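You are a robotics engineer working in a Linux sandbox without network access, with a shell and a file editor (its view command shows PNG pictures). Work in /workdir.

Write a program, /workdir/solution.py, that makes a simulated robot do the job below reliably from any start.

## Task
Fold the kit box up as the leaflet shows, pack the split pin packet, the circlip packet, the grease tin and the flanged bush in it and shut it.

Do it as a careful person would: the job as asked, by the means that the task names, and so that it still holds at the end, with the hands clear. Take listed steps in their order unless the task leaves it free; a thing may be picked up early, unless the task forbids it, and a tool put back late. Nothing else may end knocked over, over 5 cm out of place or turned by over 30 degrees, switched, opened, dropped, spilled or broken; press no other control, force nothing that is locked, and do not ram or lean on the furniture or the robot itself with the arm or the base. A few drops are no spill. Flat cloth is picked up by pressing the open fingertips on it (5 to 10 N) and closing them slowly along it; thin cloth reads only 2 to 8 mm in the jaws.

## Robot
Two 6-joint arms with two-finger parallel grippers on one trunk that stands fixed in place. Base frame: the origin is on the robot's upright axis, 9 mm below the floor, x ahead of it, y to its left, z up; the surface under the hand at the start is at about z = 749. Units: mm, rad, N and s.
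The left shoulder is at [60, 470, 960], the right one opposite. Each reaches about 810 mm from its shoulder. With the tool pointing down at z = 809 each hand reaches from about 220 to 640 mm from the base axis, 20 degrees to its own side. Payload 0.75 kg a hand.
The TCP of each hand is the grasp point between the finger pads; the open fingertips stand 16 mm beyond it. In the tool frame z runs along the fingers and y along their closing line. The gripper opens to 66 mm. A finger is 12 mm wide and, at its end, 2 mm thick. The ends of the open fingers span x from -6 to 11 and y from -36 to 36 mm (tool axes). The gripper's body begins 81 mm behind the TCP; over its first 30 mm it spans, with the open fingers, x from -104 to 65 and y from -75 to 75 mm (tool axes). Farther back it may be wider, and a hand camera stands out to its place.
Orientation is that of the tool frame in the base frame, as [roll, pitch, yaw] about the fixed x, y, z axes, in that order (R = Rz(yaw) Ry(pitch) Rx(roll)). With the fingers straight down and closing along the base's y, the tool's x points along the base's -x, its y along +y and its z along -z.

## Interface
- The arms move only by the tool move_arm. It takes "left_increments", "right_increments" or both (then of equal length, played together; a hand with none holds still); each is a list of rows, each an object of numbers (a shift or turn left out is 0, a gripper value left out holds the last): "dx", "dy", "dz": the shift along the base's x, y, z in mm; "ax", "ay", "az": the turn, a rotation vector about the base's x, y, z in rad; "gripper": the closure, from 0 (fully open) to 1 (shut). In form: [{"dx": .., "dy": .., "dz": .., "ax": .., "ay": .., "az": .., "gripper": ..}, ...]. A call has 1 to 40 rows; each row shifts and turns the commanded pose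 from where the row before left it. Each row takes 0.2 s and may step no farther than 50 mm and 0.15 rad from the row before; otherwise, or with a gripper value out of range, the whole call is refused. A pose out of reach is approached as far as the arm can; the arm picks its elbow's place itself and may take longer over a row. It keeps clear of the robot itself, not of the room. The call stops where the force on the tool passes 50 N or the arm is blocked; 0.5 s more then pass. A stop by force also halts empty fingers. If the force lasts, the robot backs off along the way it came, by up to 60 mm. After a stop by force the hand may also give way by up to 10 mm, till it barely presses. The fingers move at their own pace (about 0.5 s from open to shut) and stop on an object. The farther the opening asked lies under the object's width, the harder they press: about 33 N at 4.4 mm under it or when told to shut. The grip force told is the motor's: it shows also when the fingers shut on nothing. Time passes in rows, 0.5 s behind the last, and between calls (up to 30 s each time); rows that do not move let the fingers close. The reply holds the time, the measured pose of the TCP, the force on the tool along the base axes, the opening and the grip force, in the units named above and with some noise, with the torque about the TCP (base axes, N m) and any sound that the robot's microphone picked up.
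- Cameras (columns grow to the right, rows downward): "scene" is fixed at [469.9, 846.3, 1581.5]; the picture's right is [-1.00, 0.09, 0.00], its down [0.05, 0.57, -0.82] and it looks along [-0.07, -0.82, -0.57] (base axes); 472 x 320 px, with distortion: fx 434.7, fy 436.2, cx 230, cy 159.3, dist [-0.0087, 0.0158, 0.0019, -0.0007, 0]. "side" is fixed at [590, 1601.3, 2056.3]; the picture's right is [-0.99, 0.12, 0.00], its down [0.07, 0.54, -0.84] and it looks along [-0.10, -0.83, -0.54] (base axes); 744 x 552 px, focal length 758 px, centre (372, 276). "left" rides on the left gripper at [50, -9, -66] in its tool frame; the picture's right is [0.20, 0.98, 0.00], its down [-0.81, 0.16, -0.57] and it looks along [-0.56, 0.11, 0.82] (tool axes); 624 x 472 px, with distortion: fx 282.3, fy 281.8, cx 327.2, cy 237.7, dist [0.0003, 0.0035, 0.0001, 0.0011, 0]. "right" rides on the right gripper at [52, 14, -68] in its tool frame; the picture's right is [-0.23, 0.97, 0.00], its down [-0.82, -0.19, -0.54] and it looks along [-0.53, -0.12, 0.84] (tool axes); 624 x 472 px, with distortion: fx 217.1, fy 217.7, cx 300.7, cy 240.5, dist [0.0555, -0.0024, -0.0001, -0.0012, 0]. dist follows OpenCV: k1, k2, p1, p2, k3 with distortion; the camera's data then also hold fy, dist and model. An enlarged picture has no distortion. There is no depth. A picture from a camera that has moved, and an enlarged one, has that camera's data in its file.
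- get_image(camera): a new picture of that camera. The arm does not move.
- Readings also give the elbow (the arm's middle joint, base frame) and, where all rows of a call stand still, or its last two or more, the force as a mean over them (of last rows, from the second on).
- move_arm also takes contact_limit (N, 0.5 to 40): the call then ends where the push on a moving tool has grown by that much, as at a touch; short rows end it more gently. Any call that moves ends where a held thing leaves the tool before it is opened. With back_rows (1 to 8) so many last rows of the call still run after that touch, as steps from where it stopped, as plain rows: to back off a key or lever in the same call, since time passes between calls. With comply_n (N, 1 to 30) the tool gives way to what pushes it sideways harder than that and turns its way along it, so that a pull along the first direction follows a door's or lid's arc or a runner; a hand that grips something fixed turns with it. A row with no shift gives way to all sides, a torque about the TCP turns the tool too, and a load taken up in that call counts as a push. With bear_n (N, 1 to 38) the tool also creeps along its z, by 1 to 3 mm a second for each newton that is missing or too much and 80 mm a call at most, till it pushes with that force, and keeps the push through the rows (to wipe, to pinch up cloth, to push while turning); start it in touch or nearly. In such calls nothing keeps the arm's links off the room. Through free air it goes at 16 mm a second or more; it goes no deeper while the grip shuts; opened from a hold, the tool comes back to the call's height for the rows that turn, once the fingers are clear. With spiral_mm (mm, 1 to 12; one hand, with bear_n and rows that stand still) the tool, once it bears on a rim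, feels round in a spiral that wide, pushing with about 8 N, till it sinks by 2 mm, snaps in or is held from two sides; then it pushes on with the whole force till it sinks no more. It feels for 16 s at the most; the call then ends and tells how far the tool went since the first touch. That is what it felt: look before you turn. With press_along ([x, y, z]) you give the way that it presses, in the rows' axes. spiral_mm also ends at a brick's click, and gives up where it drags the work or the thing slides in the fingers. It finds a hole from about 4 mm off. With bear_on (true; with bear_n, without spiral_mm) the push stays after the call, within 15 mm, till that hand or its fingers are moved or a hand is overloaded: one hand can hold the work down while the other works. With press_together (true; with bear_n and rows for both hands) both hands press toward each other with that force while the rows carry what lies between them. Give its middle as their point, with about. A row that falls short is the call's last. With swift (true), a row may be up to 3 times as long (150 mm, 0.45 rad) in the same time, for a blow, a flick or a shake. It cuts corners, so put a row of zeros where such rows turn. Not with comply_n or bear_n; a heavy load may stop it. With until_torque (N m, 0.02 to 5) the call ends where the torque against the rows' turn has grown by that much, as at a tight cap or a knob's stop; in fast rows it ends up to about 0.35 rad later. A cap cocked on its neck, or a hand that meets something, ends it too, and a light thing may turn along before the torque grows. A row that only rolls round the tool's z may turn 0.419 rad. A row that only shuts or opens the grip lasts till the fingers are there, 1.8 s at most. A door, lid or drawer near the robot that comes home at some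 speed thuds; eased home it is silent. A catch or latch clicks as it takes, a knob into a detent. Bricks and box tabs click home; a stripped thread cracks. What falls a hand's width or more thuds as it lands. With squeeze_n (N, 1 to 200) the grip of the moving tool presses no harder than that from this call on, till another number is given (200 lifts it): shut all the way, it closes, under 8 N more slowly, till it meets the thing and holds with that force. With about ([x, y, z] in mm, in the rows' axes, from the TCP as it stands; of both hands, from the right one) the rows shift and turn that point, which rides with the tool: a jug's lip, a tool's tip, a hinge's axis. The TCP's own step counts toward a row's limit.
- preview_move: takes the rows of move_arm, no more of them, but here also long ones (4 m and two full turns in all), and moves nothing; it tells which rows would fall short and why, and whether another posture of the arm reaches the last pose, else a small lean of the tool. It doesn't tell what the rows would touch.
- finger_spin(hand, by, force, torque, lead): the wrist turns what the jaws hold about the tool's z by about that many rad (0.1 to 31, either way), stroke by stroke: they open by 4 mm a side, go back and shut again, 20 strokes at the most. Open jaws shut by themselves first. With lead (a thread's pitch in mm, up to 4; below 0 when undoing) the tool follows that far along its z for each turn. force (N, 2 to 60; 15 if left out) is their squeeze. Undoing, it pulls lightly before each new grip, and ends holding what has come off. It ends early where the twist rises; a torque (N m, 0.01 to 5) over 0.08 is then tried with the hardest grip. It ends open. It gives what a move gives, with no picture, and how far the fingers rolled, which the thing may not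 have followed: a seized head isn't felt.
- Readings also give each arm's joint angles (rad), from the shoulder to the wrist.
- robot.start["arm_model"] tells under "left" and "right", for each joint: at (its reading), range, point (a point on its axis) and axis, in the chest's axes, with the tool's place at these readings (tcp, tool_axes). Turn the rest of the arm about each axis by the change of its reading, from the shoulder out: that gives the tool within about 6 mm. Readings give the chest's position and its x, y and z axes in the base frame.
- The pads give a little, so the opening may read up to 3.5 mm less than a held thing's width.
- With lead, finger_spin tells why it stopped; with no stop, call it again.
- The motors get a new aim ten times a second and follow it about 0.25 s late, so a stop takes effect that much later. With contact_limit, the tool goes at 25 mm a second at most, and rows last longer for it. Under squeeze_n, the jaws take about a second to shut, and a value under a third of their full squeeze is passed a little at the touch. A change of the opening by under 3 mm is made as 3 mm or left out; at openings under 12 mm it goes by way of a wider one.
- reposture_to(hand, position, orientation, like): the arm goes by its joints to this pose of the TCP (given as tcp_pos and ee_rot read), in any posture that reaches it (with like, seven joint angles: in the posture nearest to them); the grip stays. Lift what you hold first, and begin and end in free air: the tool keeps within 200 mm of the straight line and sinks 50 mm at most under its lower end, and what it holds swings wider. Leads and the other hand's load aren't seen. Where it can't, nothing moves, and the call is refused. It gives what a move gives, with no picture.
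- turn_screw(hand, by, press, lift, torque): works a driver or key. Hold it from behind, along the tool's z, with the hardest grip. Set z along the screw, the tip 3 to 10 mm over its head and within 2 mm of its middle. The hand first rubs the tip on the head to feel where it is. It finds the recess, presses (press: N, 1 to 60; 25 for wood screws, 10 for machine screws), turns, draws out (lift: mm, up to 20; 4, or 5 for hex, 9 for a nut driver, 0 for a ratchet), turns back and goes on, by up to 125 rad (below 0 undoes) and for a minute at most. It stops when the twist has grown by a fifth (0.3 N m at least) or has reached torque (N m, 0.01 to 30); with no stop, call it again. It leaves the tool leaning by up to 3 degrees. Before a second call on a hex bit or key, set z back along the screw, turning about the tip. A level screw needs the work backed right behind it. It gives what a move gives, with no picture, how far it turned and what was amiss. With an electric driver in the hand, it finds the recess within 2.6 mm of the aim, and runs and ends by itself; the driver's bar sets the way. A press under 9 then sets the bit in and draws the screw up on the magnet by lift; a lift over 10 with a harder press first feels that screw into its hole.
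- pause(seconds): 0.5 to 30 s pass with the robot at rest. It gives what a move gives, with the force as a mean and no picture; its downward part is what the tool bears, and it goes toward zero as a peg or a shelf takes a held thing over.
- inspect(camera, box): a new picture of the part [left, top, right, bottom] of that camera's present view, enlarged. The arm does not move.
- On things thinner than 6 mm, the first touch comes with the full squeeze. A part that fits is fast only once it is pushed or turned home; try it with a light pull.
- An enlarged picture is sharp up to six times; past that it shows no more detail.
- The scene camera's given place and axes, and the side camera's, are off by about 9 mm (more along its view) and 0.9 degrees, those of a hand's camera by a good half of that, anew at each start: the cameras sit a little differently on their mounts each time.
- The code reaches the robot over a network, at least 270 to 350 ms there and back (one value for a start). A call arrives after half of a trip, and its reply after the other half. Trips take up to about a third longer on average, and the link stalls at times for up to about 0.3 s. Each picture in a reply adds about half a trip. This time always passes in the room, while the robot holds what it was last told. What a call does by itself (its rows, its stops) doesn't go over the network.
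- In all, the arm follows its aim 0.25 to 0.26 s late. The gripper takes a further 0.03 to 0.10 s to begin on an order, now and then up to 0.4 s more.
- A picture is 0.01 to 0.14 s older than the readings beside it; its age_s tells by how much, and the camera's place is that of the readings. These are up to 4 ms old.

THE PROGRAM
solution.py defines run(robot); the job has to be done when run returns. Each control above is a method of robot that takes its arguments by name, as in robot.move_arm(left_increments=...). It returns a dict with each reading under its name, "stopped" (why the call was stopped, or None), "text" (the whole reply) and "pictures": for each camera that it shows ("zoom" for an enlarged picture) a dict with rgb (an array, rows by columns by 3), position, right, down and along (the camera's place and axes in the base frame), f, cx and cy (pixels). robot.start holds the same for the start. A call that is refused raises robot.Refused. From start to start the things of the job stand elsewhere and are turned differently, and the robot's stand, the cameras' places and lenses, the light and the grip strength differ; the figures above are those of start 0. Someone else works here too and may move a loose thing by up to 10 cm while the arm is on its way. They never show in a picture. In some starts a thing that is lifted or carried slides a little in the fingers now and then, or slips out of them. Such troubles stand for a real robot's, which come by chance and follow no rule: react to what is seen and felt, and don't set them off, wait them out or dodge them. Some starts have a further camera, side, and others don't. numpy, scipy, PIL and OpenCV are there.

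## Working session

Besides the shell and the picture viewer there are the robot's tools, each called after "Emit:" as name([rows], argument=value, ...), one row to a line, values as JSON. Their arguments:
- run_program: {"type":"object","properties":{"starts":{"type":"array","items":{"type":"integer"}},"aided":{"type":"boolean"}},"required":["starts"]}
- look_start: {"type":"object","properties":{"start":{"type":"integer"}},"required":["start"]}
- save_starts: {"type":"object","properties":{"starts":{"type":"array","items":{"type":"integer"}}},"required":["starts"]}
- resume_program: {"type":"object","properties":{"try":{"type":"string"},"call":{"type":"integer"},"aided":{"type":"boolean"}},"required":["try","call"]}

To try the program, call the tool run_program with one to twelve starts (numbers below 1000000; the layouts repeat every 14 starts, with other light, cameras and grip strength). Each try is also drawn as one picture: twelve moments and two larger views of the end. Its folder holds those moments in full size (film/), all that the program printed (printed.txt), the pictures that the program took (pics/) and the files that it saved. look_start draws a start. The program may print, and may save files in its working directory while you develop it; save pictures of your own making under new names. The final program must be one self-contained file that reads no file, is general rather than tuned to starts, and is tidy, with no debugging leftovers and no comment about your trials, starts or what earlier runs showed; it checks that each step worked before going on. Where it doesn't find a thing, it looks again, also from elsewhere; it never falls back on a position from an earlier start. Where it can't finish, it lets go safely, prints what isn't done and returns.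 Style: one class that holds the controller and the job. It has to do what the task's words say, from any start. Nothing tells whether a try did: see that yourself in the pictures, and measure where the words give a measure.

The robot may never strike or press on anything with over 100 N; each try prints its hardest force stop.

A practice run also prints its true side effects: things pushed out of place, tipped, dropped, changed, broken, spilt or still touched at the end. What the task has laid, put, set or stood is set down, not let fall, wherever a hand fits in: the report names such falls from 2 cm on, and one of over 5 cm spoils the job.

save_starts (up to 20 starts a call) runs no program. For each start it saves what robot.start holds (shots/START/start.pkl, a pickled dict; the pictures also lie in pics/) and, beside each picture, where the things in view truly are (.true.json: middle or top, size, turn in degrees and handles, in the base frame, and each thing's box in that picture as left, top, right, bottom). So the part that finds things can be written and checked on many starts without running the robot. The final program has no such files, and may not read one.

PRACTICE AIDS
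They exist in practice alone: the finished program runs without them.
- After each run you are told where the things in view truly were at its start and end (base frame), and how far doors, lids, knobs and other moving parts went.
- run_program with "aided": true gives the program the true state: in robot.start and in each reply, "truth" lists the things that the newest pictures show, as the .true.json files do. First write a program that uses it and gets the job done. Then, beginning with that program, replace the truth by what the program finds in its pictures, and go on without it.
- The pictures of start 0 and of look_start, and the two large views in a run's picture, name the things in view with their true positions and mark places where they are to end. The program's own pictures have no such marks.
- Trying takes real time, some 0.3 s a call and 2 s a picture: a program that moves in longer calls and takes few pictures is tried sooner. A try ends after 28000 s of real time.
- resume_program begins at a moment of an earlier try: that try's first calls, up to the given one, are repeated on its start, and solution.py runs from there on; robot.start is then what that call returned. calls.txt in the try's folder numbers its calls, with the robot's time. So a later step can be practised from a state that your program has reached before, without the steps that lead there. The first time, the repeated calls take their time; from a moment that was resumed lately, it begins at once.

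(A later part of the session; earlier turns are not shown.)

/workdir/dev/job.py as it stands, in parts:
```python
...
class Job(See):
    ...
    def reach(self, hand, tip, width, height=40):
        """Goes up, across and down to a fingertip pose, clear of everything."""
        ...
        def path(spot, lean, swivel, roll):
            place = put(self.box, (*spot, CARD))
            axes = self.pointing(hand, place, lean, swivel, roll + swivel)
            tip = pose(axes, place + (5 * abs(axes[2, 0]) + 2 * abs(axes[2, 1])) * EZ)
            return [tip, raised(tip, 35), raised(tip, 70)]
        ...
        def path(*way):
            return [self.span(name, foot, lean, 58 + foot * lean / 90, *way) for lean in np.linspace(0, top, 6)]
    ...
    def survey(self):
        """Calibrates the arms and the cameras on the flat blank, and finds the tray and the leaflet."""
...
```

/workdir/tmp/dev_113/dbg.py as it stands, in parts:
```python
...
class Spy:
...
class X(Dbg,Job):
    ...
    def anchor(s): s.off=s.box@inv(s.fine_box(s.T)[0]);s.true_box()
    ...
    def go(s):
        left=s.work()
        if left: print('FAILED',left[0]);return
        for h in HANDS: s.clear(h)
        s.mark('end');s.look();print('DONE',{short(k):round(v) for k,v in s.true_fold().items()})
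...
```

```bash
cd /workdir; cat dev/dbg.py; cat tmp/drv_dev.py; cat tmp/sum.py; cat tmp/build.py
```

```text
"""Development helpers: state snapshots for resume_program, truth printing."""
import pickle,numpy as np,cv2,os,glob
from core import *
np.set_printoptions(suppress=True,linewidth=200,precision=1)
NAMES={'front wall':'front','wall top':'top','inner wall':'inner','back wall':'back','lid':'lid','lid flap':'flap'}
for w,s in HANDS.items():
    NAMES.update({w+' side':('side',s),w+' front ear':('front ear',s),w+' back ear':('back ear',s),w+' lid wing':('wing',s)})
def short(k): return k if isinstance(k,str) else 'LR'[k[1]>0]+''.join(w[0] for w in k[0].split())
class Spy:
    def __init__(s,robot): s.r=robot;s.start=robot.start;s.Refused=robot.Refused;s.n=0;s.last=robot.start;s.trace=[]
    def __getattr__(s,name):
        def f(**k):
            s.n+=1;s.last=getattr(s.r,name)(**k)
            s.trace.append((s.n,name,{a:b for a,b in s.last.items() if a!='pictures'}))
            for a in s.last['text'].splitlines():
                if any(w in a.lower() for w in('sound','hear','micro','click','thud')): print('  SOUND',s.n,a[:200])
            return s.last
        return f
class Dbg:
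    def truth(s): return {t['name']:t for t in s.robot.last.get('truth',[])}
    def true_fold(s): return {NAMES[n[8:]]:t['now'] for n,t in s.truth().items() if n[8:] in NAMES}
    def true_box(s):
        b=s.truth().get('kit box');return None if b is None else pose(rz(rad(b['yaw'])),np.array(b['centre'])-[0,0,1.5])
    def note(s,*a):
        if not s.dry or s.__dict__.get('loud'): print('  ',*a)
    def tell(s,tag,*hands):
        if s.dry: return
        o=f'[{s.robot.n}] {tag}:';b=s.truth().get('kit box')
        if b: d=inv(s.box)@s.__dict__.get("off",np.eye(4))@s.true_box();o+=' box%s y%.0f t%s'%(d[:3,3].round().astype(int),deg(np.arctan2(d[1,0],d[0,0])),b['tilt'])
        old=s.__dict__.setdefault('told',{});new={k:v for k,v in s.true_fold().items() if abs(v-old.get(k,0))>1.5};old.update(new)
        o+=' '+' '.join(f'{short(k)}={v:.0f}' for k,v in sorted(new.items(),key=lambda x:short(x[0])))
        for h in hands: o+=f" | {h[0]} {put(inv(s.box),s.tip(h)[:3,3])} e{s.box[:3,:3].T@(s.tip(h)-s.wanted(h))[:3,3]} F{(s.box[:3,:3].T@s.now[h+'_force']).round().astype(int)} w{s.now[h+'_gripper_width']:.0f} g{s.now[h+'_grasp_force']:.0f}"
        print(' '.join(o.split()),flush=True)
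    def mark(s,name):
        if s.dry: return
        pickle.dump(({k:v for k,v in s.__dict__.items() if k!='robot'},s.robot.n),open(f'state_{name}.pkl','wb'));print('MARK',name,s.robot.n,flush=True)
    @classmethod
    def restore(cls,robot,run,name):
        s=cls.__new__(cls);d,n=pickle.load(open(f'/workdir/runs/{run}/state_{name}.pkl','rb'));s.__dict__.update(d);s.robot=Spy(robot);s.robot.n=n;s.__dict__.pop('last',0);return s
    @classmethod
    def find(cls,robot,*runs):
        best=None
        for f in sum([glob.glob(f'/workdir/runs/{r}_start*/state_*.pkl') for r in runs],[]):
            if f.split('/')[-2].split('start')[1]!=os.getcwd().split('start')[-1] and 'start' in os.getcwd(): continue
            now=pickle.load(open(f,'rb'))[0]['now'];e=abs(now['t']-robot.start['t'])/5+sum(norm(np.subtract(now[h+'_tcp_pos'],robot.start[h+'_tcp_pos'])) for h in HANDS)
            if best is None or e<best[0]: best=e,f
        print('  from',best);return cls.restore(robot,best[1].split('/')[-2],best[1].split('state_')[1][:-4])
    def snap(s,tag,cam='scene',at=(0,0,30),r=130):
        if s.dry: return
        sh=s.shoot(cam) if cam in HANDS else s.shoot(cam,put(s.box,at),r);cv2.imwrite(f'v{s.robot.n:03d}_{tag}.png',sh['rgb'][...,::-1]);return sh
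    def at(s,p,z=(0,0,-1),y=(1,0,0)):
        z=unit(z);x=unit(np.cross(y,z));return s.box@pose(np.c_[x,np.cross(z,x),z],p)
    def to(s,h,T,width=None):
        q=s.joints_for(h,T,None);print('  q',h,np.round(q,2).tolist());s.swing(h,q,width)
    def play(s,tracks,free=True):
        super().play(tracks,free)
        if s.dry: return
        with open('lag.pkl','ab') as f:
            for h in tracks:
                q=s.joints(h);ax,pt,T=s.chain(h,q);J=np.cross(ax,(T@TIP)[:3,3]-pt)*1e-3
                pickle.dump(dict(n=s.robot.n,h=h,q=q,e=q-s.solve(h,s.aim[h],q)-s.lag_terms(h,q,0*q)@s.lag[h],d=s.drift[h].copy(),t=J@s.now[h+'_force'],p=s.push[h]),f)
    def upright(s,h,p,bend=.6):
        P=put(s.box,p);d=s.box[:3,:3].T@unit((s.shoulder[h]-P)*[1,1,0])
        for a in range(0,80,3):
            z=lean(a,d)
            if s.joints_for(h,s.at(p,z,np.cross(d,EZ)),None)[2]>bend: return z,np.cross(d,EZ)
def guarded(f):
    def run(robot):
        import sys
        out=sys.stdout;sys.stdout=open('full.txt','w')
        inner(robot)
        sys.stdout.close();sys.stdout=out
        print(''.join([l[:160] for l in open('full.txt') if not l.startswith((' ','[','MARK','STEP','blank','calib'))][-4:]))
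    def inner(robot):
        try: f(robot)
        except Exception as e:
            import traceback;print('ERROR',repr(e),[(x.name,x.lineno) for x in traceback.extract_tb(e.__traceback__)][1:])
    return run
def lean(a,d=(1,0,0)): return -np.cos(rad(a))*EZ-np.sin(rad(a))*unit(d)
from job import *
class X(Dbg,Job):
    trust=True
    def log(s,tag,shots,**k):
        S=[{**{a:b for a,b in x.items() if a not in('tan','hue','light','rgb','free')},'png':cv2.imencode('.png',np.dstack([x['rgb'],x['free'].astype('u1')]))[1]} for x in shots]
        pickle.dump(dict(shots=S,box=s.box,fold=dict(s.fold),tray=s.tray,things=s.truth(),off=s.__dict__.get('off'),**k),open(f'log_{s.robot.n:04d}_{tag}.pkl','wb'))
    def shoot(s,*a,**k):
        sh=super().shoot(*a,**k);s.__dict__.setdefault('T',{}).update(s.truth());return sh
    def fine_box(s,T):
        F={NAMES[n[8:]]:t['now'] for n,t in T.items() if n[8:] in NAMES};fr=s.frames({**s.fold,**F});A=[];B=[]
        if 'kit box' in T: A.append((0,0));B.append(T['kit box']['centre'][:2])
        for n,t in T.items():
            k=NAMES.get(n[8:]);p=k
            while p and p!='floor' and p in F: p=PANELS[p][0]
            if k and p=='floor': A.append(put(fr[PANELS[k][0]],(*PANELS[k][1],1.5))[:2]);B.append(t['pivot'][:2])
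        if len(A)<3: return None,F
        A=np.array(A)@[1,1j];B=np.array(B)@[1,1j];a=np.angle(((B-B.mean())*np.conj(A-A.mean())).sum());c=B.mean()-A.mean()*np.exp(1j*a)
        return pose(rz(a),(c.real,c.imag,s.box[2,3])),F
    def true_box(s):
        b=s.truth().get('kit box');return None if b is None else pose(rz(rad(b['yaw'])),(*b['centre'][:2],s.box[2,3]+b['centre'][2]-s.__dict__.setdefault('z0',b['centre'][2])))
    def anchor(s): s.off=s.box@inv(s.fine_box(s.T)[0]);s.true_box()
    def look(s,expect=(),place=None):
        s.fold.update(expect)
        if place is not None: s.box=place
        if s.dry: return
        shots=s.glance();B,F=s.fine_box(s.T);B=None if B is None else s.off@B
        s.log('look',shots,expect=dict(expect),B=B,F=F)
        st=s.box,s.fold;share=s.fit(shots,list(expect));s.judge('look %.2f'%share,B,F)
        if share<.12: s.box,s.fold=st;raise RuntimeError('the box is not where it should be')
    def glance(s): s.T={};return super().glance()
    def refit(s,shots):
        B,F=s.fine_box(s.T);B=None if B is None else s.off@B
        s.log('review',shots,expect={},B=B,F=F);super().refit(shots);s.judge('review',B,F)
    def judge(s,o,B,F):
        if B is not None:
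            d=inv(B)@s.box
            if s.apart(B,s.box)>5:
                o+=' BADPOSE %s %.1f'%(d[:2,3],deg(heading(d)))
                if not s.trust: s.box=B
        for k,v in F.items():
            if abs(v-s.fold[k])>6 and k not in s.fast:
                o+=' BAD %s %.0f/%.0f'%(short(k),s.fold[k],v)
                if not s.trust: s.fold[k]=v
        s.robot.last=dict(s.robot.last,truth=list(s.T.values()));s.tell(o)
    def begin(s,k,name):
        print('STEP',k,name,'t=%.0f'%s.now['t'],'call',s.robot.n,flush=True)
        pickle.dump(({k:v for k,v in s.__dict__.items() if k!='robot'},s.robot.n),open(f'state_{s.robot.n}.pkl','wb'))
        if k>=s.__dict__.get('last',99) or s.attempt>=s.__dict__.get('most',9): raise SystemError('enough')
    def go(s):
        left=s.work()
        if left: print('FAILED',left[0]);return
        for h in HANDS: s.clear(h)
        s.mark('end');s.look();print('DONE',{short(k):round(v) for k,v in s.true_fold().items()})
R,L='right','left'
import sys,os;sys.path[:0]=['/workdir/dev']
from dbg import *
@guarded
def run(robot):
    s=X(Spy(robot));s.most=7;n=int(os.getcwd().split('start')[-1])
    if n%4==1: s.fixed.pop('side',0)
    s.survey(); s.anchor()
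    s.go()
import sys,glob,re
for d in sorted(glob.glob(f'/workdir/runs/{sys.argv[1]}_start*')):
    n=int(d.split('start')[1]);o=f'{n}(L{n%14}):'
    for l in open(d+'/full.txt'):
        m=re.match(r'STEP (\d+).*call (\d+)',l)
        if m: o+=f' {m[1]}'+(f'@{m[2]}' if int(m[1])>5 else '')
        elif 'move to' in l: o+='m'
        elif 'BADPOSE' in l: o+=' <'+re.search(r'BADPOSE.*?\] \S+',l)[0]+'>'
        elif 'slip stop' in l or 'out of reach' in l or 'SOUND' in l and 'click' not in l: o+=' <'+l.strip()[:50]+'>'
        elif not l.startswith((' ','[','MARK','blank','calib')): o+=' <<'+l.strip()[:150]+'>>'
    print(o)
# merges dev/core.py, see.py, job.py into one file with one class: build.py OUT
import re,sys
heads,bodies,attrs=[],[],[]
for n in('core','see','job'):
    t=open(f'/workdir/dev/{n}.py').read();t=re.sub(r'from (core|see) import \*\n+','',t)
    m=re.search(r'^class \w+.*:\n',t,re.M);heads.append(t[:m.start()].rstrip());b=t[m.end():]
    i=re.search(r'^    (def |@|# ---)',b,re.M).start();attrs+=[l for l in b[:i].splitlines() if l.strip() and '"""' not in l];bodies.append(b[i:].rstrip())
t=heads[0]
for h in heads[1:]: t+='\n\n\n'+h
t+='\n\n\nclass KitBox:\n    """Controls the two arms, and folds, packs and shuts the kit box."""\n\n'+'\n'.join(attrs)+'\n\n'+'\n\n'.join(bodies)+'\n\n\ndef run(robot):\n    KitBox(robot).run()\n'
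t='\n'.join(l for l in t.split('\n') if not re.match(r'\s*self\.(tell|snap|mark|note|log|begin)\(',l) and not l.endswith('# dev'))
compile(t,'x','exec');open(sys.argv[1],'w').write(t)
print(t.count('\n'),'lines; longest',max(map(len,t.split('\n'))),'; prints',t.count('print('))
```

```bash
cd /workdir; cat > solution.py <<'E'
import sys,os;sys.path[:0]=['/workdir/dev']
from dbg import *
@guarded
def run(robot):
    s=X(Spy(robot));s.most=7;s.last=5;n=int(os.getcwd().split('start')[-1])
    if n%4==1: s.fixed.pop('side',0)
    s.survey(); s.anchor()
    s.go()
E
```

```text
(no output)
```

Emit:
run_program(starts=[280,281,282,283,284,285,286,288,289,292], aided=true)

```text
start 280: the program ran to its end; ended at 422 s after 190 calls; force stops 0; side effects: kit box inner is still touched; picture: runs/114_start280/film.png
truly, at the start (base frame, mm): kit box middle [269.0, -138.0, 750.0], turned -136.0 degrees; split pin packet middle [563.0, -13.0, 761.0], turned -57.0 degrees; kit box inside top [270.0, -139.0, 752.0], turned -136.0 degrees; circlip packet middle [510.0, -68.0, 761.0], turned -140.0 degrees; grease tin middle [493.0, 52.0, 761.0], turned -48.0 degrees; flanged bush middle [419.0, 29.0, 762.0], turned 90.0 degrees; kit box back wall middle [336.0, -207.0, 750.0], turned to -0.0 degrees (shut 90.0, open 0.0); kit box left front ear middle [292.0, 20.0, 750.0], turned to -0.0 degrees (shut 90.0, open 0.0); kit box left back ear middle [426.0, -120.0, 750.0], turned to 0.0 degrees (shut 90.0, open 0.0); kit box left side middle [360.0, -51.0, 750.0], turned to 0.0 degrees (shut 90.0, open 0.0); kit box lid middle [399.0, -273.0, 750.0], turned to 0.0 degrees (shut 90.0, open 0.0); kit box front wall middle [202.0, -68.0, 750.0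], turned to -0.0 degrees (shut 90.0, open 0.0); kit box right back ear middle [244.0, -294.0, 750.0], turned to 0.0 degrees (shut 90.0, open 0.0); kit box right side middle [178.0, -225.0, 750.0], turned to 0.0 degrees (shut 90.0, open 0.0); kit box left lid wing middle [484.0, -195.0, 750.0], turned to 0.0 degrees (shut 90.0, open 0.0); kit box wall top middle [183.0, -48.0, 750.0], turned to -0.0 degrees (shut 90.0, open 0.0)
truly, at the end (base frame, mm): kit box middle [362.0, -232.0, 750.0], turned -107.0 degrees; split pin packet middle [563.0, -13.0, 761.0], turned -57.0 degrees; kit box inside top [364.0, -233.0, 752.0], turned -107.0 degrees; circlip packet middle [510.0, -68.0, 761.0], turned -140.0 degrees; grease tin middle [493.0, 52.0, 761.0], turned -48.0 degrees; flanged bush middle [419.0, 29.0, 762.0], turned 90.0 degrees; kit box left front ear middle [300.0, -101.0, 774.0], turned to -10.3 degrees (shut 90.0, open 0.0); kit box right back ear middle [411.0, -325.0, 776.0], turned to 79.7 degrees (shut 90.0, open 0.0); kit box inner wall middle [217.0, -189.0, 750.0], turned to 0.2 degrees (shut 90.0, open 0.0); kit box wall top middle [243.0, -197.0, 750.0], turned to -0.1 degrees (shut 90.0, open 0.0); kit box front wall middle [270.0, -205.0, 750.0], turned to -0.0 degrees (shut 90.0, open 0.0); kit box right side middle [333.0, -330.0, 775.0], turned to 87.5 degrees (shut 90.0, open 0.0); kit box back wall middle [454.0, -260.0, 750.0], turned to -0.1 degrees (shut 90.0, open 0.0); kit box lid middle [542.0, -286.0, 750.0], turned to 0.1 degrees (shut 90.0, open 0.0); kit box right lid wing middle [511.0, -397.0, 750.0], turned to 0.2 degrees (shut 90.0, open 0.0); kit box left side middle [392.0, -134.0, 775.0], turned to 86.9 degrees (shut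 90.0, open 0.0)
truly, parts that move: kit box back wall turns from 90 (shut) to 0 (open) degrees: -0 at the start, -0.8 to 0.3 on the way, -0.1 at the end; kit box left front ear turns from 90 (shut) to 0 (open) degrees: -0 at the start, -26 to -0 on the way, -10.3 at the end; kit box left back ear turns from 90 (shut) to 0 (open) degrees: 0 at the start, -26.4 to 0 on the way, -10.6 at the end; kit box left side turns from 90 (shut) to 0 (open) degrees: 0 at the start, 0 to 147.1 on the way, 86.9 at the end; kit box lid turns from 90 (shut) to 0 (open) degrees: 0 at the start, 0 to 0.3 on the way, 0.1 at the end; kit box front wall turns from 90 (shut) to 0 (open) degrees: -0 at the start, -0.1 to 0.7 on the way, -0 at the end; kit box right back ear turns from 90 (shut) to 0 (open) degrees: 0 at the start, -27.8 to 137.5 on the way, 79.7 at the end; kit box right side turns from 90 (shut) to 0 (open) degrees: 0 at the start, 0 to 148 on the way, 87.5 at the end
ERROR SystemError('enough') [('run', 8), ('go', 129), ('work', 1327), ('begin', 127)]

start 281: the program ran to its end; ended at 405 s after 171 calls; force stops 0; side effects: kit box front is still touched; picture: runs/114_start281/film.png
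truly, at the start (base frame, mm): kit box middle [300.0, -205.0, 748.0], turned -140.0 degrees; split pin packet middle [506.0, 13.0, 759.0], turned 25.0 degrees; kit box inside top [301.0, -207.0, 749.0], turned -140.0 degrees; circlip packet middle [454.0, -49.0, 759.0], turned 122.0 degrees; grease tin middle [459.0, 66.0, 759.0], turned -58.0 degrees; flanged bush middle [370.0, 21.0, 758.0], turned 106.0 degrees; kit box back wall middle [362.0, -279.0, 748.0], turned to -0.0 degrees (shut 90.0, open 0.0); kit box left back ear middle [458.0, -198.0, 748.0], turned to 0.0 degrees (shut 90.0, open 0.0); kit box lid middle [420.0, -349.0, 748.0], turned to 0.0 degrees (shut 90.0, open 0.0); kit box right back ear middle [265.0, -360.0, 748.0], turned to 0.0 degrees (shut 90.0, open 0.0); kit box left side middle [397.0, -124.0, 748.0], turned to 0.0 degrees (shut 90.0, open 0.0); kit box right side middle [203.0, -286.0, 748.0], turned to 0.0 degrees (shut 90.0, open 0.0); kit box front wall middle [238.0, -131.0, 748.0], turned to -0.0 degrees (shut 90.0, open 0.0); kit box left lid wing middle [511.0, -277.0, 748.0], turned to 0.0 degrees (shut 90.0, open 0.0); kit box right lid wing middle [334.0, -425.0, 748.0], turned to 0.0 degrees (shut 90.0, open 0.0); kit box wall top middle [220.0, -110.0, 748.0], turned to -0.0 degrees (shut 90.0, open 0.0)
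truly, at the end (base frame, mm): kit box middle [362.0, -241.0, 748.0], turned -110.0 degrees; split pin packet middle [506.0, 13.0, 759.0], turned 25.0 degrees; kit box inside top [364.0, -242.0, 750.0], turned -110.0 degrees; circlip packet middle [454.0, -49.0, 759.0], turned 122.0 degrees; grease tin middle [459.0, 66.0, 759.0], turned -58.0 degrees; flanged bush middle [370.0, 21.0, 758.0], turned 106.0 degrees; kit box front wall middle [272.0, -208.0, 748.0], turned to 0.3 degrees (shut 90.0, open 0.0); kit box left front ear middle [307.0, -109.0, 772.0], turned to -2.6 degrees (shut 90.0, open 0.0); kit box wall top middle [246.0, -199.0, 748.0], turned to 0.1 degrees (shut 90.0, open 0.0); kit box inner wall middle [220.0, -189.0, 748.0], turned to 0.0 degrees (shut 90.0, open 0.0); kit box right back ear middle [405.0, -337.0, 774.0], turned to 79.8 degrees (shut 90.0, open 0.0); kit box right side middle [327.0, -338.0, 773.0], turned to 87.1 degrees (shut 90.0, open 0.0); kit box back wall middle [453.0, -274.0, 748.0], turned to -0.5 degrees (shut 90.0, open 0.0); kit box left side middle [398.0, -144.0, 773.0], turned to 84.5 degrees (shut 90.0, open 0.0); kit box right front ear middle [234.0, -309.0, 772.0], turned to -9.2 degrees (shut 90.0, open 0.0); kit box lid middle [538.0, -305.0, 748.0], turned to 0.1 degrees (shut 90.0, open 0.0)
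truly, parts that move: kit box back wall turns from 90 (shut) to 0 (open) degrees: -0 at the start, -0.7 to 0.4 on the way, -0.5 at the end; kit box left back ear turns from 90 (shut) to 0 (open) degrees: 0 at the start, -16.3 to 0 on the way, -3 at the end; kit box lid turns from 90 (shut) to 0 (open) degrees: 0 at the start, 0 to 0.1 on the way, 0.1 at the end; kit box right back ear turns from 90 (shut) to 0 (open) degrees: 0 at the start, -27.2 to 137.3 on the way, 79.8 at the end; kit box left side turns from 90 (shut) to 0 (open) degrees: 0 at the start, 0 to 143.4 on the way, 84.5 at the end; kit box right side turns from 90 (shut) to 0 (open) degrees: 0 at the start, 0 to 147.5 on the way, 87.1 at the end; kit box front wall turns from 90 (shut) to 0 (open) degrees: -0 at the start, -0 to 0.4 on the way, 0.3 at the end; kit box left lid wing turns from 90 (shut) to 0 (open) degrees: 0 at the start, 0 to 0 on the way, 0 at the end
ERROR SystemError('enough') [('run', 8), ('go', 129), ('work', 1327), ('begin', 127)]

start 282: the program ran to its end; ended at 405 s after 181 calls; force stops 0; side effects: kit box inner is still touched; picture: runs/114_start282/film.png
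truly, at the start (base frame, mm): kit box middle [290.0, -85.0, 749.0], turned -145.0 degrees; split pin packet middle [536.0, 150.0, 761.0], turned 52.0 degrees; kit box inside top [291.0, -86.0, 751.0], turned -145.0 degrees; circlip packet middle [494.0, 91.0, 761.0], turned -48.0 degrees; grease tin middle [477.0, 223.0, 760.0], turned 92.0 degrees; flanged bush middle [405.0, 114.0, 760.0], turned 146.0 degrees; kit box back wall middle [345.0, -164.0, 749.0], turned to -0.0 degrees (shut 90.0, open 0.0); kit box left front ear middle [337.0, 67.0, 749.0], turned to -0.0 degrees (shut 90.0, open 0.0); kit box left side middle [393.0, -12.0, 749.0], turned to 0.0 degrees (shut 90.0, open 0.0); kit box left back ear middle [448.0, -91.0, 749.0], turned to 0.0 degrees (shut 90.0, open 0.0); kit box front wall middle [234.0, -6.0, 749.0], turned to -0.0 degrees (shut 90.0, open 0.0); kit box lid middle [397.0, -238.0, 749.0], turned to -0.0 degrees (shut 90.0, open 0.0); kit box right side middle [186.0, -157.0, 749.0], turned to 0.0 degrees (shut 90.0, open 0.0); kit box right back ear middle [242.0, -236.0, 749.0], turned to 0.0 degrees (shut 90.0, open 0.0); service kit tray middle [470.0, 144.0, 754.0], turned -133.0 degrees; kit box inner wall middle [202.0, 39.0, 749.0], turned to -0.0 degrees (shut 90.0, open 0.0)
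truly, at the end (base frame, mm): kit box middle [386.0, -160.0, 749.0], turned -160.0 degrees; split pin packet middle [536.0, 150.0, 761.0], turned 52.0 degrees; kit box inside top [387.0, -162.0, 751.0], turned -160.0 degrees; circlip packet middle [494.0, 91.0, 761.0], turned -48.0 degrees; grease tin middle [477.0, 223.0, 760.0], turned 92.0 degrees; flanged bush middle [405.0, 114.0, 760.0], turned 146.0 degrees; kit box left front ear middle [454.0, -33.0, 773.0], turned to -4.2 degrees (shut 90.0, open 0.0); kit box right back ear middle [340.0, -255.0, 775.0], turned to 79.2 degrees (shut 90.0, open 0.0); kit box inner wall middle [336.0, -18.0, 749.0], turned to 0.1 degrees (shut 90.0, open 0.0); kit box wall top middle [345.0, -43.0, 749.0], turned to -0.1 degrees (shut 90.0, open 0.0); kit box front wall middle [354.0, -70.0, 749.0], turned to 0.0 degrees (shut 90.0, open 0.0); kit box right side middle [290.0, -195.0, 774.0], turned to 87.0 degrees (shut 90.0, open 0.0); kit box back wall middle [419.0, -251.0, 749.0], turned to -0.1 degrees (shut 90.0, open 0.0); service kit tray middle [470.0, 144.0, 754.0], turned -133.0 degrees; kit box lid middle [449.0, -337.0, 749.0], turned to 0.1 degrees (shut 90.0, open 0.0); kit box right lid wing middle [341.0, -378.0, 749.0], turned to 0.4 degrees (shut 90.0, open 0.0)
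truly, parts that move: kit box back wall turns from 90 (shut) to 0 (open) degrees: -0 at the start, -0.7 to 0.2 on the way, -0.1 at the end; kit box left front ear turns from 90 (shut) to 0 (open) degrees: -0 at the start, -17.5 to -0 on the way, -4.2 at the end; kit box left side turns from 90 (shut) to 0 (open) degrees: 0 at the start, 0 to 144 on the way, 84.3 at the end; kit box left back ear turns from 90 (shut) to 0 (open) degrees: 0 at the start, -17.8 to 0 on the way, -4.5 at the end; kit box front wall turns from 90 (shut) to 0 (open) degrees: -0 at the start, -0 to 0.3 on the way, 0 at the end; kit box lid turns from 90 (shut) to 0 (open) degrees: -0 at the start, -0 to 0.2 on the way, 0.1 at the end; kit box right side turns from 90 (shut) to 0 (open) degrees: 0 at the start, 0 to 149.7 on the way, 87 at the end; kit box right back ear turns from 90 (shut) to 0 (open) degrees: 0 at the start, -34.6 to 136.7 on the way, 79.2 at the end
ERROR SystemError('enough') [('run', 8), ('go', 129), ('work', 1327), ('begin', 127)]

start 283: the program ran to its end; ended at 424 s after 194 calls; force stops 0; side effects: kit box front is still touched; picture: runs/114_start283/film.png
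truly, at the start (base frame, mm): kit box middle [308.0, -150.0, 736.0], turned -95.0 degrees; split pin packet middle [407.0, 177.0, 747.0], turned 70.0 degrees; kit box inside top [309.0, -150.0, 737.0], turned -95.0 degrees; circlip packet middle [417.0, 73.0, 747.0], turned -16.0 degrees; grease tin middle [333.0, 55.0, 747.0], turned -41.0 degrees; flanged bush middle [296.0, 137.0, 747.0], turned 53.0 degrees; kit box back wall middle [404.0, -158.0, 736.0], turned to -0.0 degrees (shut 90.0, open 0.0); kit box lid middle [494.0, -165.0, 736.0], turned to -0.0 degrees (shut 90.0, open 0.0); kit box right back ear middle [393.0, -283.0, 736.0], turned to 0.0 degrees (shut 90.0, open 0.0); kit box right side middle [297.0, -276.0, 736.0], turned to 0.0 degrees (shut 90.0, open 0.0); kit box left back ear middle [413.0, -32.0, 736.0], turned to 0.0 degrees (shut 90.0, open 0.0); kit box left side middle [318.0, -24.0, 736.0], turned to 0.0 degrees (shut 90.0, open 0.0); kit box right lid wing middle [488.0, -281.0, 736.0], turned to 0.0 degrees (shut 90.0, open 0.0); service kit tray middle [354.0, 123.0, 741.0], turned -80.0 degrees; kit box front wall middle [212.0, -142.0, 736.0], turned to -0.0 degrees (shut 90.0, open 0.0); kit box left lid wing middle [507.0, -50.0, 736.0], turned to 0.0 degrees (shut 90.0, open 0.0)
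truly, at the end (base frame, mm): kit box middle [372.0, -227.0, 736.0], turned -101.0 degrees; split pin packet middle [407.0, 177.0, 747.0], turned 70.0 degrees; kit box inside top [373.0, -227.0, 737.0], turned -101.0 degrees; circlip packet middle [417.0, 73.0, 747.0], turned -16.0 degrees; grease tin middle [333.0, 55.0, 747.0], turned -41.0 degrees; flanged bush middle [296.0, 137.0, 747.0], turned 53.0 degrees; kit box front wall middle [277.0, -209.0, 736.0], turned to -0.0 degrees (shut 90.0, open 0.0); kit box wall top middle [250.0, -204.0, 736.0], turned to 0.1 degrees (shut 90.0, open 0.0); kit box left front ear middle [296.0, -103.0, 760.0], turned to -8.5 degrees (shut 90.0, open 0.0); kit box right back ear middle [430.0, -315.0, 762.0], turned to 79.8 degrees (shut 90.0, open 0.0); kit box inner wall middle [223.0, -199.0, 736.0], turned to -0.0 degrees (shut 90.0, open 0.0); kit box right side middle [353.0, -328.0, 760.0], turned to 87.2 degrees (shut 90.0, open 0.0); kit box back wall middle [466.0, -244.0, 736.0], turned to -0.0 degrees (shut 90.0, open 0.0); kit box left side middle [390.0, -125.0, 760.0], turned to 86.1 degrees (shut 90.0, open 0.0); kit box right front ear middle [256.0, -315.0, 760.0], turned to -9.0 degrees (shut 90.0, open 0.0); kit box right lid wing middle [537.0, -375.0, 736.0], turned to 0.3 degrees (shut 90.0, open 0.0)
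truly, parts that move: kit box back wall turns from 90 (shut) to 0 (open) degrees: -0 at the start, -0.6 to 0.3 on the way, -0 at the end; kit box lid turns from 90 (shut) to 0 (open) degrees: -0 at the start, -0 to 0.2 on the way, 0.1 at the end; kit box right back ear turns from 90 (shut) to 0 (open) degrees: 0 at the start, -26.5 to 137.7 on the way, 79.8 at the end; kit box right side turns from 90 (shut) to 0 (open) degrees: 0 at the start, 0 to 147.2 on the way, 87.2 at the end; kit box left back ear turns from 90 (shut) to 0 (open) degrees: 0 at the start, -21.4 to 0 on the way, -8.7 at the end; kit box left side turns from 90 (shut) to 0 (open) degrees: 0 at the start, 0 to 145.3 on the way, 86.1 at the end; kit box right lid wing turns from 90 (shut) to 0 (open) degrees: 0 at the start, 0 to 0.4 on the way, 0.3 at the end; kit box front wall turns from 90 (shut) to 0 (open) degrees: -0 at the start, -0 to 0.2 on the way, -0 at the end
ERROR SystemError('enough') [('run', 8), ('go', 129), ('work', 1327), ('begin', 127)]

start 284: the program ran to its end; ended at 410 s after 182 calls; force stops 0; side effects: kit box front is still touched; picture: runs/114_start284/film.png
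truly, at the start (base frame, mm): kit box middle [301.0, -158.0, 740.0], turned -121.0 degrees; split pin packet middle [557.0, 77.0, 751.0], turned 38.0 degrees; kit box inside top [303.0, -159.0, 741.0], turned -121.0 degrees; circlip packet middle [501.0, 16.0, 751.0], turned -132.0 degrees; grease tin middle [454.0, 165.0, 751.0], turned 116.0 degrees; flanged bush middle [426.0, 80.0, 752.0], turned -53.0 degrees; kit box back wall middle [383.0, -208.0, 740.0], turned to -0.0 degrees (shut 90.0, open 0.0); kit box front wall middle [219.0, -108.0, 740.0], turned to -0.0 degrees (shut 90.0, open 0.0); service kit tray middle [481.0, 81.0, 745.0], turned -135.0 degrees; kit box left side middle [367.0, -51.0, 740.0], turned to 0.0 degrees (shut 90.0, open 0.0); kit box right side middle [235.0, -266.0, 740.0], turned to 0.0 degrees (shut 90.0, open 0.0); kit box wall top middle [195.0, -93.0, 740.0], turned to -0.0 degrees (shut 90.0, open 0.0); kit box left back ear middle [449.0, -101.0, 740.0], turned to 0.0 degrees (shut 90.0, open 0.0); kit box right back ear middle [317.0, -316.0, 740.0], turned to 0.0 degrees (shut 90.0, open 0.0); kit box inner wall middle [172.0, -79.0, 740.0], turned to -0.0 degrees (shut 90.0, open 0.0); kit box left front ear middle [284.0, 0.0, 740.0], turned to -0.0 degrees (shut 90.0, open 0.0)
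truly, at the end (base frame, mm): kit box middle [368.0, -205.0, 740.0], turned -110.0 degrees; split pin packet middle [557.0, 77.0, 751.0], turned 38.0 degrees; kit box inside top [369.0, -206.0, 742.0], turned -110.0 degrees; circlip packet middle [501.0, 16.0, 751.0], turned -132.0 degrees; grease tin middle [454.0, 165.0, 751.0], turned 116.0 degrees; flanged bush middle [426.0, 80.0, 752.0], turned -53.0 degrees; kit box front wall middle [278.0, -172.0, 740.0], turned to 0.3 degrees (shut 90.0, open 0.0); kit box wall top middle [251.0, -162.0, 740.0], turned to 0.1 degrees (shut 90.0, open 0.0); kit box left front ear middle [314.0, -71.0, 764.0], turned to -6.0 degrees (shut 90.0, open 0.0); kit box inner wall middle [226.0, -152.0, 740.0], turned to 0.1 degrees (shut 90.0, open 0.0); kit box right back ear middle [409.0, -302.0, 767.0], turned to 80.3 degrees (shut 90.0, open 0.0); kit box right side middle [332.0, -302.0, 765.0], turned to 86.3 degrees (shut 90.0, open 0.0); kit box back wall middle [458.0, -239.0, 740.0], turned to -0.5 degrees (shut 90.0, open 0.0); kit box left side middle [404.0, -108.0, 765.0], turned to 85.2 degrees (shut 90.0, open 0.0); kit box right front ear middle [239.0, -271.0, 764.0], turned to -6.2 degrees (shut 90.0, open 0.0); kit box right lid wing middle [506.0, -380.0, 740.0], turned to 0.3 degrees (shut 90.0, open 0.0)
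truly, parts that move: kit box back wall turns from 90 (shut) to 0 (open) degrees: -0 at the start, -0.6 to 0.3 on the way, -0.5 at the end; kit box front wall turns from 90 (shut) to 0 (open) degrees: -0 at the start, -0 to 0.3 on the way, 0.3 at the end; kit box left side turns from 90 (shut) to 0 (open) degrees: 0 at the start, 0 to 144.2 on the way, 85.2 at the end; kit box right side turns from 90 (shut) to 0 (open) degrees: 0 at the start, 0 to 145.8 on the way, 86.3 at the end; kit box wall top turns from 90 (shut) to 0 (open) degrees: -0 at the start, -0 to 0.1 on the way, 0.1 at the end; kit box left back ear turns from 90 (shut) to 0 (open) degrees: 0 at the start, -18.2 to 0.1 on the way, -6.4 at the end; kit box right back ear turns from 90 (shut) to 0 (open) degrees: 0 at the start, -22.1 to 138.4 on the way, 80.3 at the end; kit box inner wall turns from 90 (shut) to 0 (open) degrees: -0 at the start, -0 to 0.1 on the way, 0.1 at the end
ERROR SystemError('enough') [('run', 8), ('go', 129), ('work', 1327), ('begin', 127)]

start 285: the program ran to its end; ended at 445 s after 198 calls; force stops 0; side effects: kit box inner is still touched; picture: runs/114_start285/film.png
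truly, at the start (base frame, mm): kit box middle [402.0, -78.0, 745.0], turned -121.0 degrees; split pin packet middle [548.0, 155.0, 755.0], turned -171.0 degrees; kit box inside top [403.0, -78.0, 746.0], turned -121.0 degrees; circlip packet middle [515.0, 91.0, 755.0], turned -79.0 degrees; grease tin middle [466.0, 187.0, 755.0], turned -158.0 degrees; flanged bush middle [432.0, 129.0, 756.0], turned -48.0 degrees; kit box left front ear middle [384.0, 81.0, 745.0], turned to -0.0 degrees (shut 90.0, open 0.0); service kit tray middle [492.0, 156.0, 750.0], turned -121.0 degrees; kit box left side middle [467.0, 30.0, 745.0], turned to 0.0 degrees (shut 90.0, open 0.0); kit box right front ear middle [253.0, -135.0, 745.0], turned to -0.0 degrees (shut 90.0, open 0.0); kit box front wall middle [319.0, -28.0, 745.0], turned to -0.0 degrees (shut 90.0, open 0.0); kit box wall top middle [295.0, -13.0, 745.0], turned to -0.0 degrees (shut 90.0, open 0.0); kit box inner wall middle [272.0, 1.0, 745.0], turned to -0.0 degrees (shut 90.0, open 0.0); kit box right side middle [336.0, -185.0, 745.0], turned to 0.0 degrees (shut 90.0, open 0.0); kit box left back ear middle [549.0, -20.0, 745.0], turned to 0.0 degrees (shut 90.0, open 0.0); kit box right back ear middle [418.0, -235.0, 745.0], turned to 0.0 degrees (shut 90.0, open 0.0)
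truly, at the end (base frame, mm): kit box middle [376.0, -215.0, 745.0], turned -119.0 degrees; split pin packet middle [549.0, 158.0, 755.0], turned -171.0 degrees; kit box inside top [377.0, -216.0, 746.0], turned -119.0 degrees; circlip packet middle [516.0, 95.0, 755.0], turned -79.0 degrees; grease tin middle [467.0, 190.0, 755.0], turned -158.0 degrees; flanged bush middle [433.0, 132.0, 756.0], turned -48.0 degrees; kit box left front ear middle [343.0, -73.0, 769.0], turned to -11.6 degrees (shut 90.0, open 0.0); kit box right back ear middle [403.0, -317.0, 771.0], turned to 79.5 degrees (shut 90.0, open 0.0); kit box inner wall middle [243.0, -142.0, 745.0], turned to 0.1 degrees (shut 90.0, open 0.0); kit box wall top middle [267.0, -155.0, 745.0], turned to -0.1 degrees (shut 90.0, open 0.0); kit box front wall middle [292.0, -168.0, 745.0], turned to -0.0 degrees (shut 90.0, open 0.0); kit box right side middle [326.0, -305.0, 769.0], turned to 87.0 degrees (shut 90.0, open 0.0); kit box back wall middle [460.0, -261.0, 745.0], turned to -0.0 degrees (shut 90.0, open 0.0); kit box left side middle [425.0, -125.0, 769.0], turned to 87.5 degrees (shut 90.0, open 0.0); kit box lid middle [540.0, -305.0, 745.0], turned to 0.1 degrees (shut 90.0, open 0.0); kit box right lid wing middle [486.0, -408.0, 745.0], turned to 0.4 degrees (shut 90.0, open 0.0)
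truly, parts that move: kit box left front ear turns from 90 (shut) to 0 (open) degrees: -0 at the start, -27.8 to 0.2 on the way, -11.6 at the end; kit box left side turns from 90 (shut) to 0 (open) degrees: 0 at the start, 0 to 148 on the way, 87.5 at the end; kit box right front ear turns from 90 (shut) to 0 (open) degrees: -0 at the start, -24.7 to -0 on the way, -9.5 at the end; kit box front wall turns from 90 (shut) to 0 (open) degrees: -0 at the start, -0 to 0.1 on the way, -0 at the end; kit box wall top turns from 90 (shut) to 0 (open) degrees: -0 at the start, -0.1 to -0 on the way, -0.1 at the end; kit box inner wall turns from 90 (shut) to 0 (open) degrees: -0 at the start, -0 to 0.1 on the way, 0.1 at the end; kit box right side turns from 90 (shut) to 0 (open) degrees: 0 at the start, 0 to 146.7 on the way, 87 at the end; kit box left back ear turns from 90 (shut) to 0 (open) degrees: 0 at the start, -27.8 to 0.3 on the way, -11.8 at the end
fold the right side: the right hand has no room
ERROR SystemError('enough') [('run', 8), ('go', 129), ('work', 1327), ('begin', 127)]

start 286: the program ran to its end; ended at 682 s after 339 calls; force stops 0; side effects: kit box inner is still touched; picture: runs/114_start286/film.png
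truly, at the start (base frame, mm): kit box middle [302.0, -199.0, 747.0], turned -142.0 degrees; split pin packet middle [549.0, 12.0, 758.0], turned 42.0 degrees; kit box inside top [303.0, -200.0, 748.0], turned -142.0 degrees; circlip packet middle [476.0, -65.0, 758.0], turned 83.0 degrees; grease tin middle [420.0, 16.0, 758.0], turned 122.0 degrees; flanged bush middle [469.0, 54.0, 758.0], turned 75.0 degrees; kit box lid middle [417.0, -347.0, 747.0], turned to 0.0 degrees (shut 90.0, open 0.0); kit box back wall middle [361.0, -275.0, 747.0], turned to -0.0 degrees (shut 90.0, open 0.0); kit box left lid wing middle [510.0, -278.0, 747.0], turned to 0.0 degrees (shut 90.0, open 0.0); kit box left back ear middle [461.0, -197.0, 747.0], turned to 0.0 degrees (shut 90.0, open 0.0); kit box lid flap middle [470.0, -415.0, 747.0], turned to 0.0 degrees (shut 90.0, open 0.0); kit box left front ear middle [342.0, -44.0, 747.0], turned to -0.0 degrees (shut 90.0, open 0.0); service kit tray middle [469.0, 11.0, 752.0], turned -135.0 degrees; kit box right lid wing middle [328.0, -420.0, 747.0], turned to 0.0 degrees (shut 90.0, open 0.0); kit box right back ear middle [261.0, -351.0, 747.0], turned to 0.0 degrees (shut 90.0, open 0.0); kit box left side middle [402.0, -121.0, 747.0], turned to 0.0 degrees (shut 90.0, open 0.0)
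truly, at the end (base frame, mm): kit box middle [380.0, -238.0, 747.0], turned -120.0 degrees; split pin packet middle [549.0, 12.0, 758.0], turned 42.0 degrees; kit box inside top [382.0, -239.0, 749.0], turned -120.0 degrees; circlip packet middle [476.0, -65.0, 758.0], turned 83.0 degrees; grease tin middle [420.0, 16.0, 758.0], turned 122.0 degrees; flanged bush middle [469.0, 54.0, 758.0], turned 75.0 degrees; kit box left front ear middle [349.0, -98.0, 771.0], turned to -2.6 degrees (shut 90.0, open 0.0); kit box right back ear middle [405.0, -341.0, 775.0], turned to 79.7 degrees (shut 90.0, open 0.0); kit box inner wall middle [250.0, -162.0, 747.0], turned to 0.1 degrees (shut 90.0, open 0.0); kit box wall top middle [273.0, -175.0, 747.0], turned to -0.1 degrees (shut 90.0, open 0.0); kit box right side middle [328.0, -328.0, 772.0], turned to 84.5 degrees (shut 90.0, open 0.0); kit box front wall middle [297.0, -189.0, 747.0], turned to 0.2 degrees (shut 90.0, open 0.0); kit box back wall middle [463.0, -287.0, 748.0], turned to -0.4 degrees (shut 90.0, open 0.0); kit box right lid wing middle [497.0, -416.0, 766.0], turned to 96.2 degrees (shut 90.0, open 0.0); kit box left side middle [433.0, -149.0, 772.0], turned to 84.7 degrees (shut 90.0, open 0.0); kit box lid middle [542.0, -333.0, 747.0], turned to -0.0 degrees (shut 90.0, open 0.0)
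truly, parts that move: kit box lid turns from 90 (shut) to 0 (open) degrees: 0 at the start, -0.7 to 0.1 on the way, -0 at the end; kit box back wall turns from 90 (shut) to 0 (open) degrees: -0 at the start, -0.5 to 0.2 on the way, -0.4 at the end; kit box left lid wing turns from 90 (shut) to 0 (open) degrees: 0 at the start, 0 to 0.7 on the way, 0.7 at the end; kit box left back ear turns from 90 (shut) to 0 (open) degrees: 0 at the start, -16.1 to 0 on the way, -3 at the end; kit box lid flap turns from 90 (shut) to 0 (open) degrees: 0 at the start, 0 to 0.3 on the way, 0.3 at the end; kit box left front ear turns from 90 (shut) to 0 (open) degrees: -0 at the start, -15.7 to -0 on the way, -2.6 at the end; kit box right lid wing turns from 90 (shut) to 0 (open) degrees: 0 at the start, 0 to 172 on the way, 96.2 at the end; kit box right back ear turns from 90 (shut) to 0 (open) degrees: 0 at the start, -17 to 137.5 on the way, 79.7 at the end
fold the left side: the right hand has no hold
fold the left side: the right hand has no hold
ERROR SystemError('enough') [('run', 8), ('go', 129), ('work', 1327), ('begin', 127)]

start 288: the program ran to its end; ended at 443 s after 189 calls; force stops 0; side effects: kit box inner is still touched; picture: runs/114_start288/film.png
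truly, at the start (base frame, mm): kit box middle [341.0, -181.0, 751.0], turned -128.0 degrees; split pin packet middle [534.0, 71.0, 762.0], turned -177.0 degrees; kit box inside top [343.0, -182.0, 752.0], turned -128.0 degrees; circlip packet middle [486.0, -7.0, 761.0], turned -80.0 degrees; grease tin middle [404.0, 54.0, 762.0], turned 139.0 degrees; flanged bush middle [476.0, 135.0, 761.0], turned -98.0 degrees; kit box left front ear middle [343.0, -22.0, 751.0], turned to -0.0 degrees (shut 90.0, open 0.0); kit box back wall middle [417.0, -241.0, 751.0], turned to -0.0 degrees (shut 90.0, open 0.0); service kit tray middle [479.0, 78.0, 756.0], turned -125.0 degrees; kit box lid middle [488.0, -297.0, 751.0], turned to 0.0 degrees (shut 90.0, open 0.0); kit box right back ear middle [338.0, -339.0, 751.0], turned to 0.0 degrees (shut 90.0, open 0.0); kit box left back ear middle [495.0, -142.0, 751.0], turned to 0.0 degrees (shut 90.0, open 0.0); kit box right side middle [263.0, -280.0, 751.0], turned to 0.0 degrees (shut 90.0, open 0.0); kit box left side middle [420.0, -82.0, 751.0], turned to 0.0 degrees (shut 90.0, open 0.0); kit box front wall middle [266.0, -121.0, 751.0], turned to -0.0 degrees (shut 90.0, open 0.0); kit box right lid wing middle [419.0, -390.0, 751.0], turned to 0.0 degrees (shut 90.0, open 0.0)
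truly, at the end (base frame, mm): kit box middle [356.0, -216.0, 751.0], turned -112.0 degrees; split pin packet middle [534.0, 71.0, 762.0], turned -177.0 degrees; kit box inside top [358.0, -216.0, 752.0], turned -112.0 degrees; circlip packet middle [486.0, -7.0, 761.0], turned -80.0 degrees; grease tin middle [404.0, 54.0, 762.0], turned 139.0 degrees; flanged bush middle [476.0, 135.0, 761.0], turned -98.0 degrees; kit box left front ear middle [306.0, -80.0, 775.0], turned to -5.8 degrees (shut 90.0, open 0.0); kit box right back ear middle [395.0, -313.0, 776.0], turned to 79.9 degrees (shut 90.0, open 0.0); kit box inner wall middle [216.0, -158.0, 751.0], turned to 0.2 degrees (shut 90.0, open 0.0); kit box wall top middle [241.0, -169.0, 751.0], turned to 0.1 degrees (shut 90.0, open 0.0); kit box front wall middle [267.0, -179.0, 751.0], turned to -0.4 degrees (shut 90.0, open 0.0); kit box right side middle [317.0, -311.0, 775.0], turned to 87.4 degrees (shut 90.0, open 0.0); kit box back wall middle [445.0, -252.0, 751.0], turned to -0.0 degrees (shut 90.0, open 0.0); kit box lid middle [530.0, -286.0, 751.0], turned to 0.1 degrees (shut 90.0, open 0.0); kit box right lid wing middle [489.0, -395.0, 751.0], turned to 0.0 degrees (shut 90.0, open 0.0); kit box left side middle [395.0, -120.0, 775.0], turned to 85.8 degrees (shut 90.0, open 0.0)
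truly, parts that move: kit box left front ear turns from 90 (shut) to 0 (open) degrees: -0 at the start, -19.5 to -0 on the way, -5.8 at the end; kit box back wall turns from 90 (shut) to 0 (open) degrees: -0 at the start, -0.2 to 0.3 on the way, -0 at the end; kit box lid turns from 90 (shut) to 0 (open) degrees: 0 at the start, 0 to 0.1 on the way, 0.1 at the end; kit box right back ear turns from 90 (shut) to 0 (open) degrees: 0 at the start, -27.8 to 137.7 on the way, 79.9 at the end; kit box left back ear turns from 90 (shut) to 0 (open) degrees: 0 at the start, -19.8 to 0 on the way, -6 at the end; kit box right side turns from 90 (shut) to 0 (open) degrees: 0 at the start, 0 to 148.1 on the way, 87.4 at the end; kit box left side turns from 90 (shut) to 0 (open) degrees: 0 at the start, 0 to 145 on the way, 85.8 at the end; kit box front wall turns from 90 (shut) to 0 (open) degrees: -0 at the start, -0.5 to 0.1 on the way, -0.4 at the end
ERROR SystemError('enough') [('run', 8), ('go', 129), ('work', 1327), ('begin', 127)]

start 289: the program ran to its end; ended at 443 s after 200 calls; force stops 0; side effects: kit box inner is still touched; picture: runs/114_start289/film.png
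truly, at the start (base frame, mm): kit box middle [357.0, -153.0, 744.0], turned -129.0 degrees; split pin packet middle [605.0, 50.0, 756.0], turned 35.0 degrees; kit box inside top [358.0, -154.0, 746.0], turned -129.0 degrees; circlip packet middle [527.0, -5.0, 756.0], turned -157.0 degrees; grease tin middle [524.0, 129.0, 755.0], turned -94.0 degrees; flanged bush middle [470.0, 72.0, 756.0], turned -56.0 degrees; kit box left front ear middle [360.0, 7.0, 744.0], turned to -0.0 degrees (shut 90.0, open 0.0); kit box front wall middle [282.0, -92.0, 744.0], turned to -0.0 degrees (shut 90.0, open 0.0); kit box wall top middle [260.0, -75.0, 744.0], turned to -0.0 degrees (shut 90.0, open 0.0); kit box left side middle [436.0, -55.0, 744.0], turned to 0.0 degrees (shut 90.0, open 0.0); kit box inner wall middle [239.0, -57.0, 744.0], turned to -0.0 degrees (shut 90.0, open 0.0); kit box right side middle [277.0, -251.0, 744.0], turned to 0.0 degrees (shut 90.0, open 0.0); service kit tray middle [531.0, 73.0, 749.0], turned -140.0 degrees; kit box right front ear middle [202.0, -189.0, 744.0], turned to -0.0 degrees (shut 90.0, open 0.0); kit box back wall middle [432.0, -213.0, 744.0], turned to -0.0 degrees (shut 90.0, open 0.0); kit box right back ear middle [352.0, -311.0, 744.0], turned to 0.0 degrees (shut 90.0, open 0.0)
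truly, at the end (base frame, mm): kit box middle [378.0, -201.0, 744.0], turned -111.0 degrees; split pin packet middle [605.0, 50.0, 756.0], turned 35.0 degrees; kit box inside top [380.0, -201.0, 746.0], turned -111.0 degrees; circlip packet middle [527.0, -5.0, 756.0], turned -157.0 degrees; grease tin middle [524.0, 129.0, 755.0], turned -94.0 degrees; flanged bush middle [470.0, 72.0, 756.0], turned -56.0 degrees; kit box left front ear middle [326.0, -67.0, 769.0], turned to -4.8 degrees (shut 90.0, open 0.0); kit box right back ear middle [419.0, -298.0, 771.0], turned to 79.9 degrees (shut 90.0, open 0.0); kit box inner wall middle [237.0, -146.0, 744.0], turned to 0.1 degrees (shut 90.0, open 0.0); kit box wall top middle [263.0, -156.0, 744.0], turned to -0.1 degrees (shut 90.0, open 0.0); kit box right side middle [341.0, -297.0, 769.0], turned to 85.7 degrees (shut 90.0, open 0.0); kit box front wall middle [288.0, -166.0, 744.0], turned to -0.0 degrees (shut 90.0, open 0.0); kit box back wall middle [468.0, -235.0, 744.0], turned to -0.1 degrees (shut 90.0, open 0.0); kit box left side middle [416.0, -104.0, 769.0], turned to 85.5 degrees (shut 90.0, open 0.0); kit box lid middle [553.0, -268.0, 744.0], turned to 0.0 degrees (shut 90.0, open 0.0); kit box right lid wing middle [514.0, -377.0, 744.0], turned to 0.1 degrees (shut 90.0, open 0.0)
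truly, parts that move: kit box left front ear turns from 90 (shut) to 0 (open) degrees: -0 at the start, -18.7 to -0 on the way, -4.8 at the end; kit box front wall turns from 90 (shut) to 0 (open) degrees: -0 at the start, -0 to 0.2 on the way, -0 at the end; kit box wall top turns from 90 (shut) to 0 (open) degrees: -0 at the start, -0.1 to -0 on the way, -0.1 at the end; kit box left side turns from 90 (shut) to 0 (open) degrees: 0 at the start, 0 to 144.8 on the way, 85.5 at the end; kit box inner wall turns from 90 (shut) to 0 (open) degrees: -0 at the start, -0 to 0.1 on the way, 0.1 at the end; kit box right side turns from 90 (shut) to 0 (open) degrees: 0 at the start, 0 to 144.5 on the way, 85.7 at the end; kit box right front ear turns from 90 (shut) to 0 (open) degrees: -0 at the start, -18.1 to 0.1 on the way, -5.9 at the end; kit box back wall turns from 90 (shut) to 0 (open) degrees: -0 at the start, -0.4 to 0.3 on the way, -0.1 at the end
ERROR SystemError('enough') [('run', 8), ('go', 129), ('work', 1327), ('begin', 127)]

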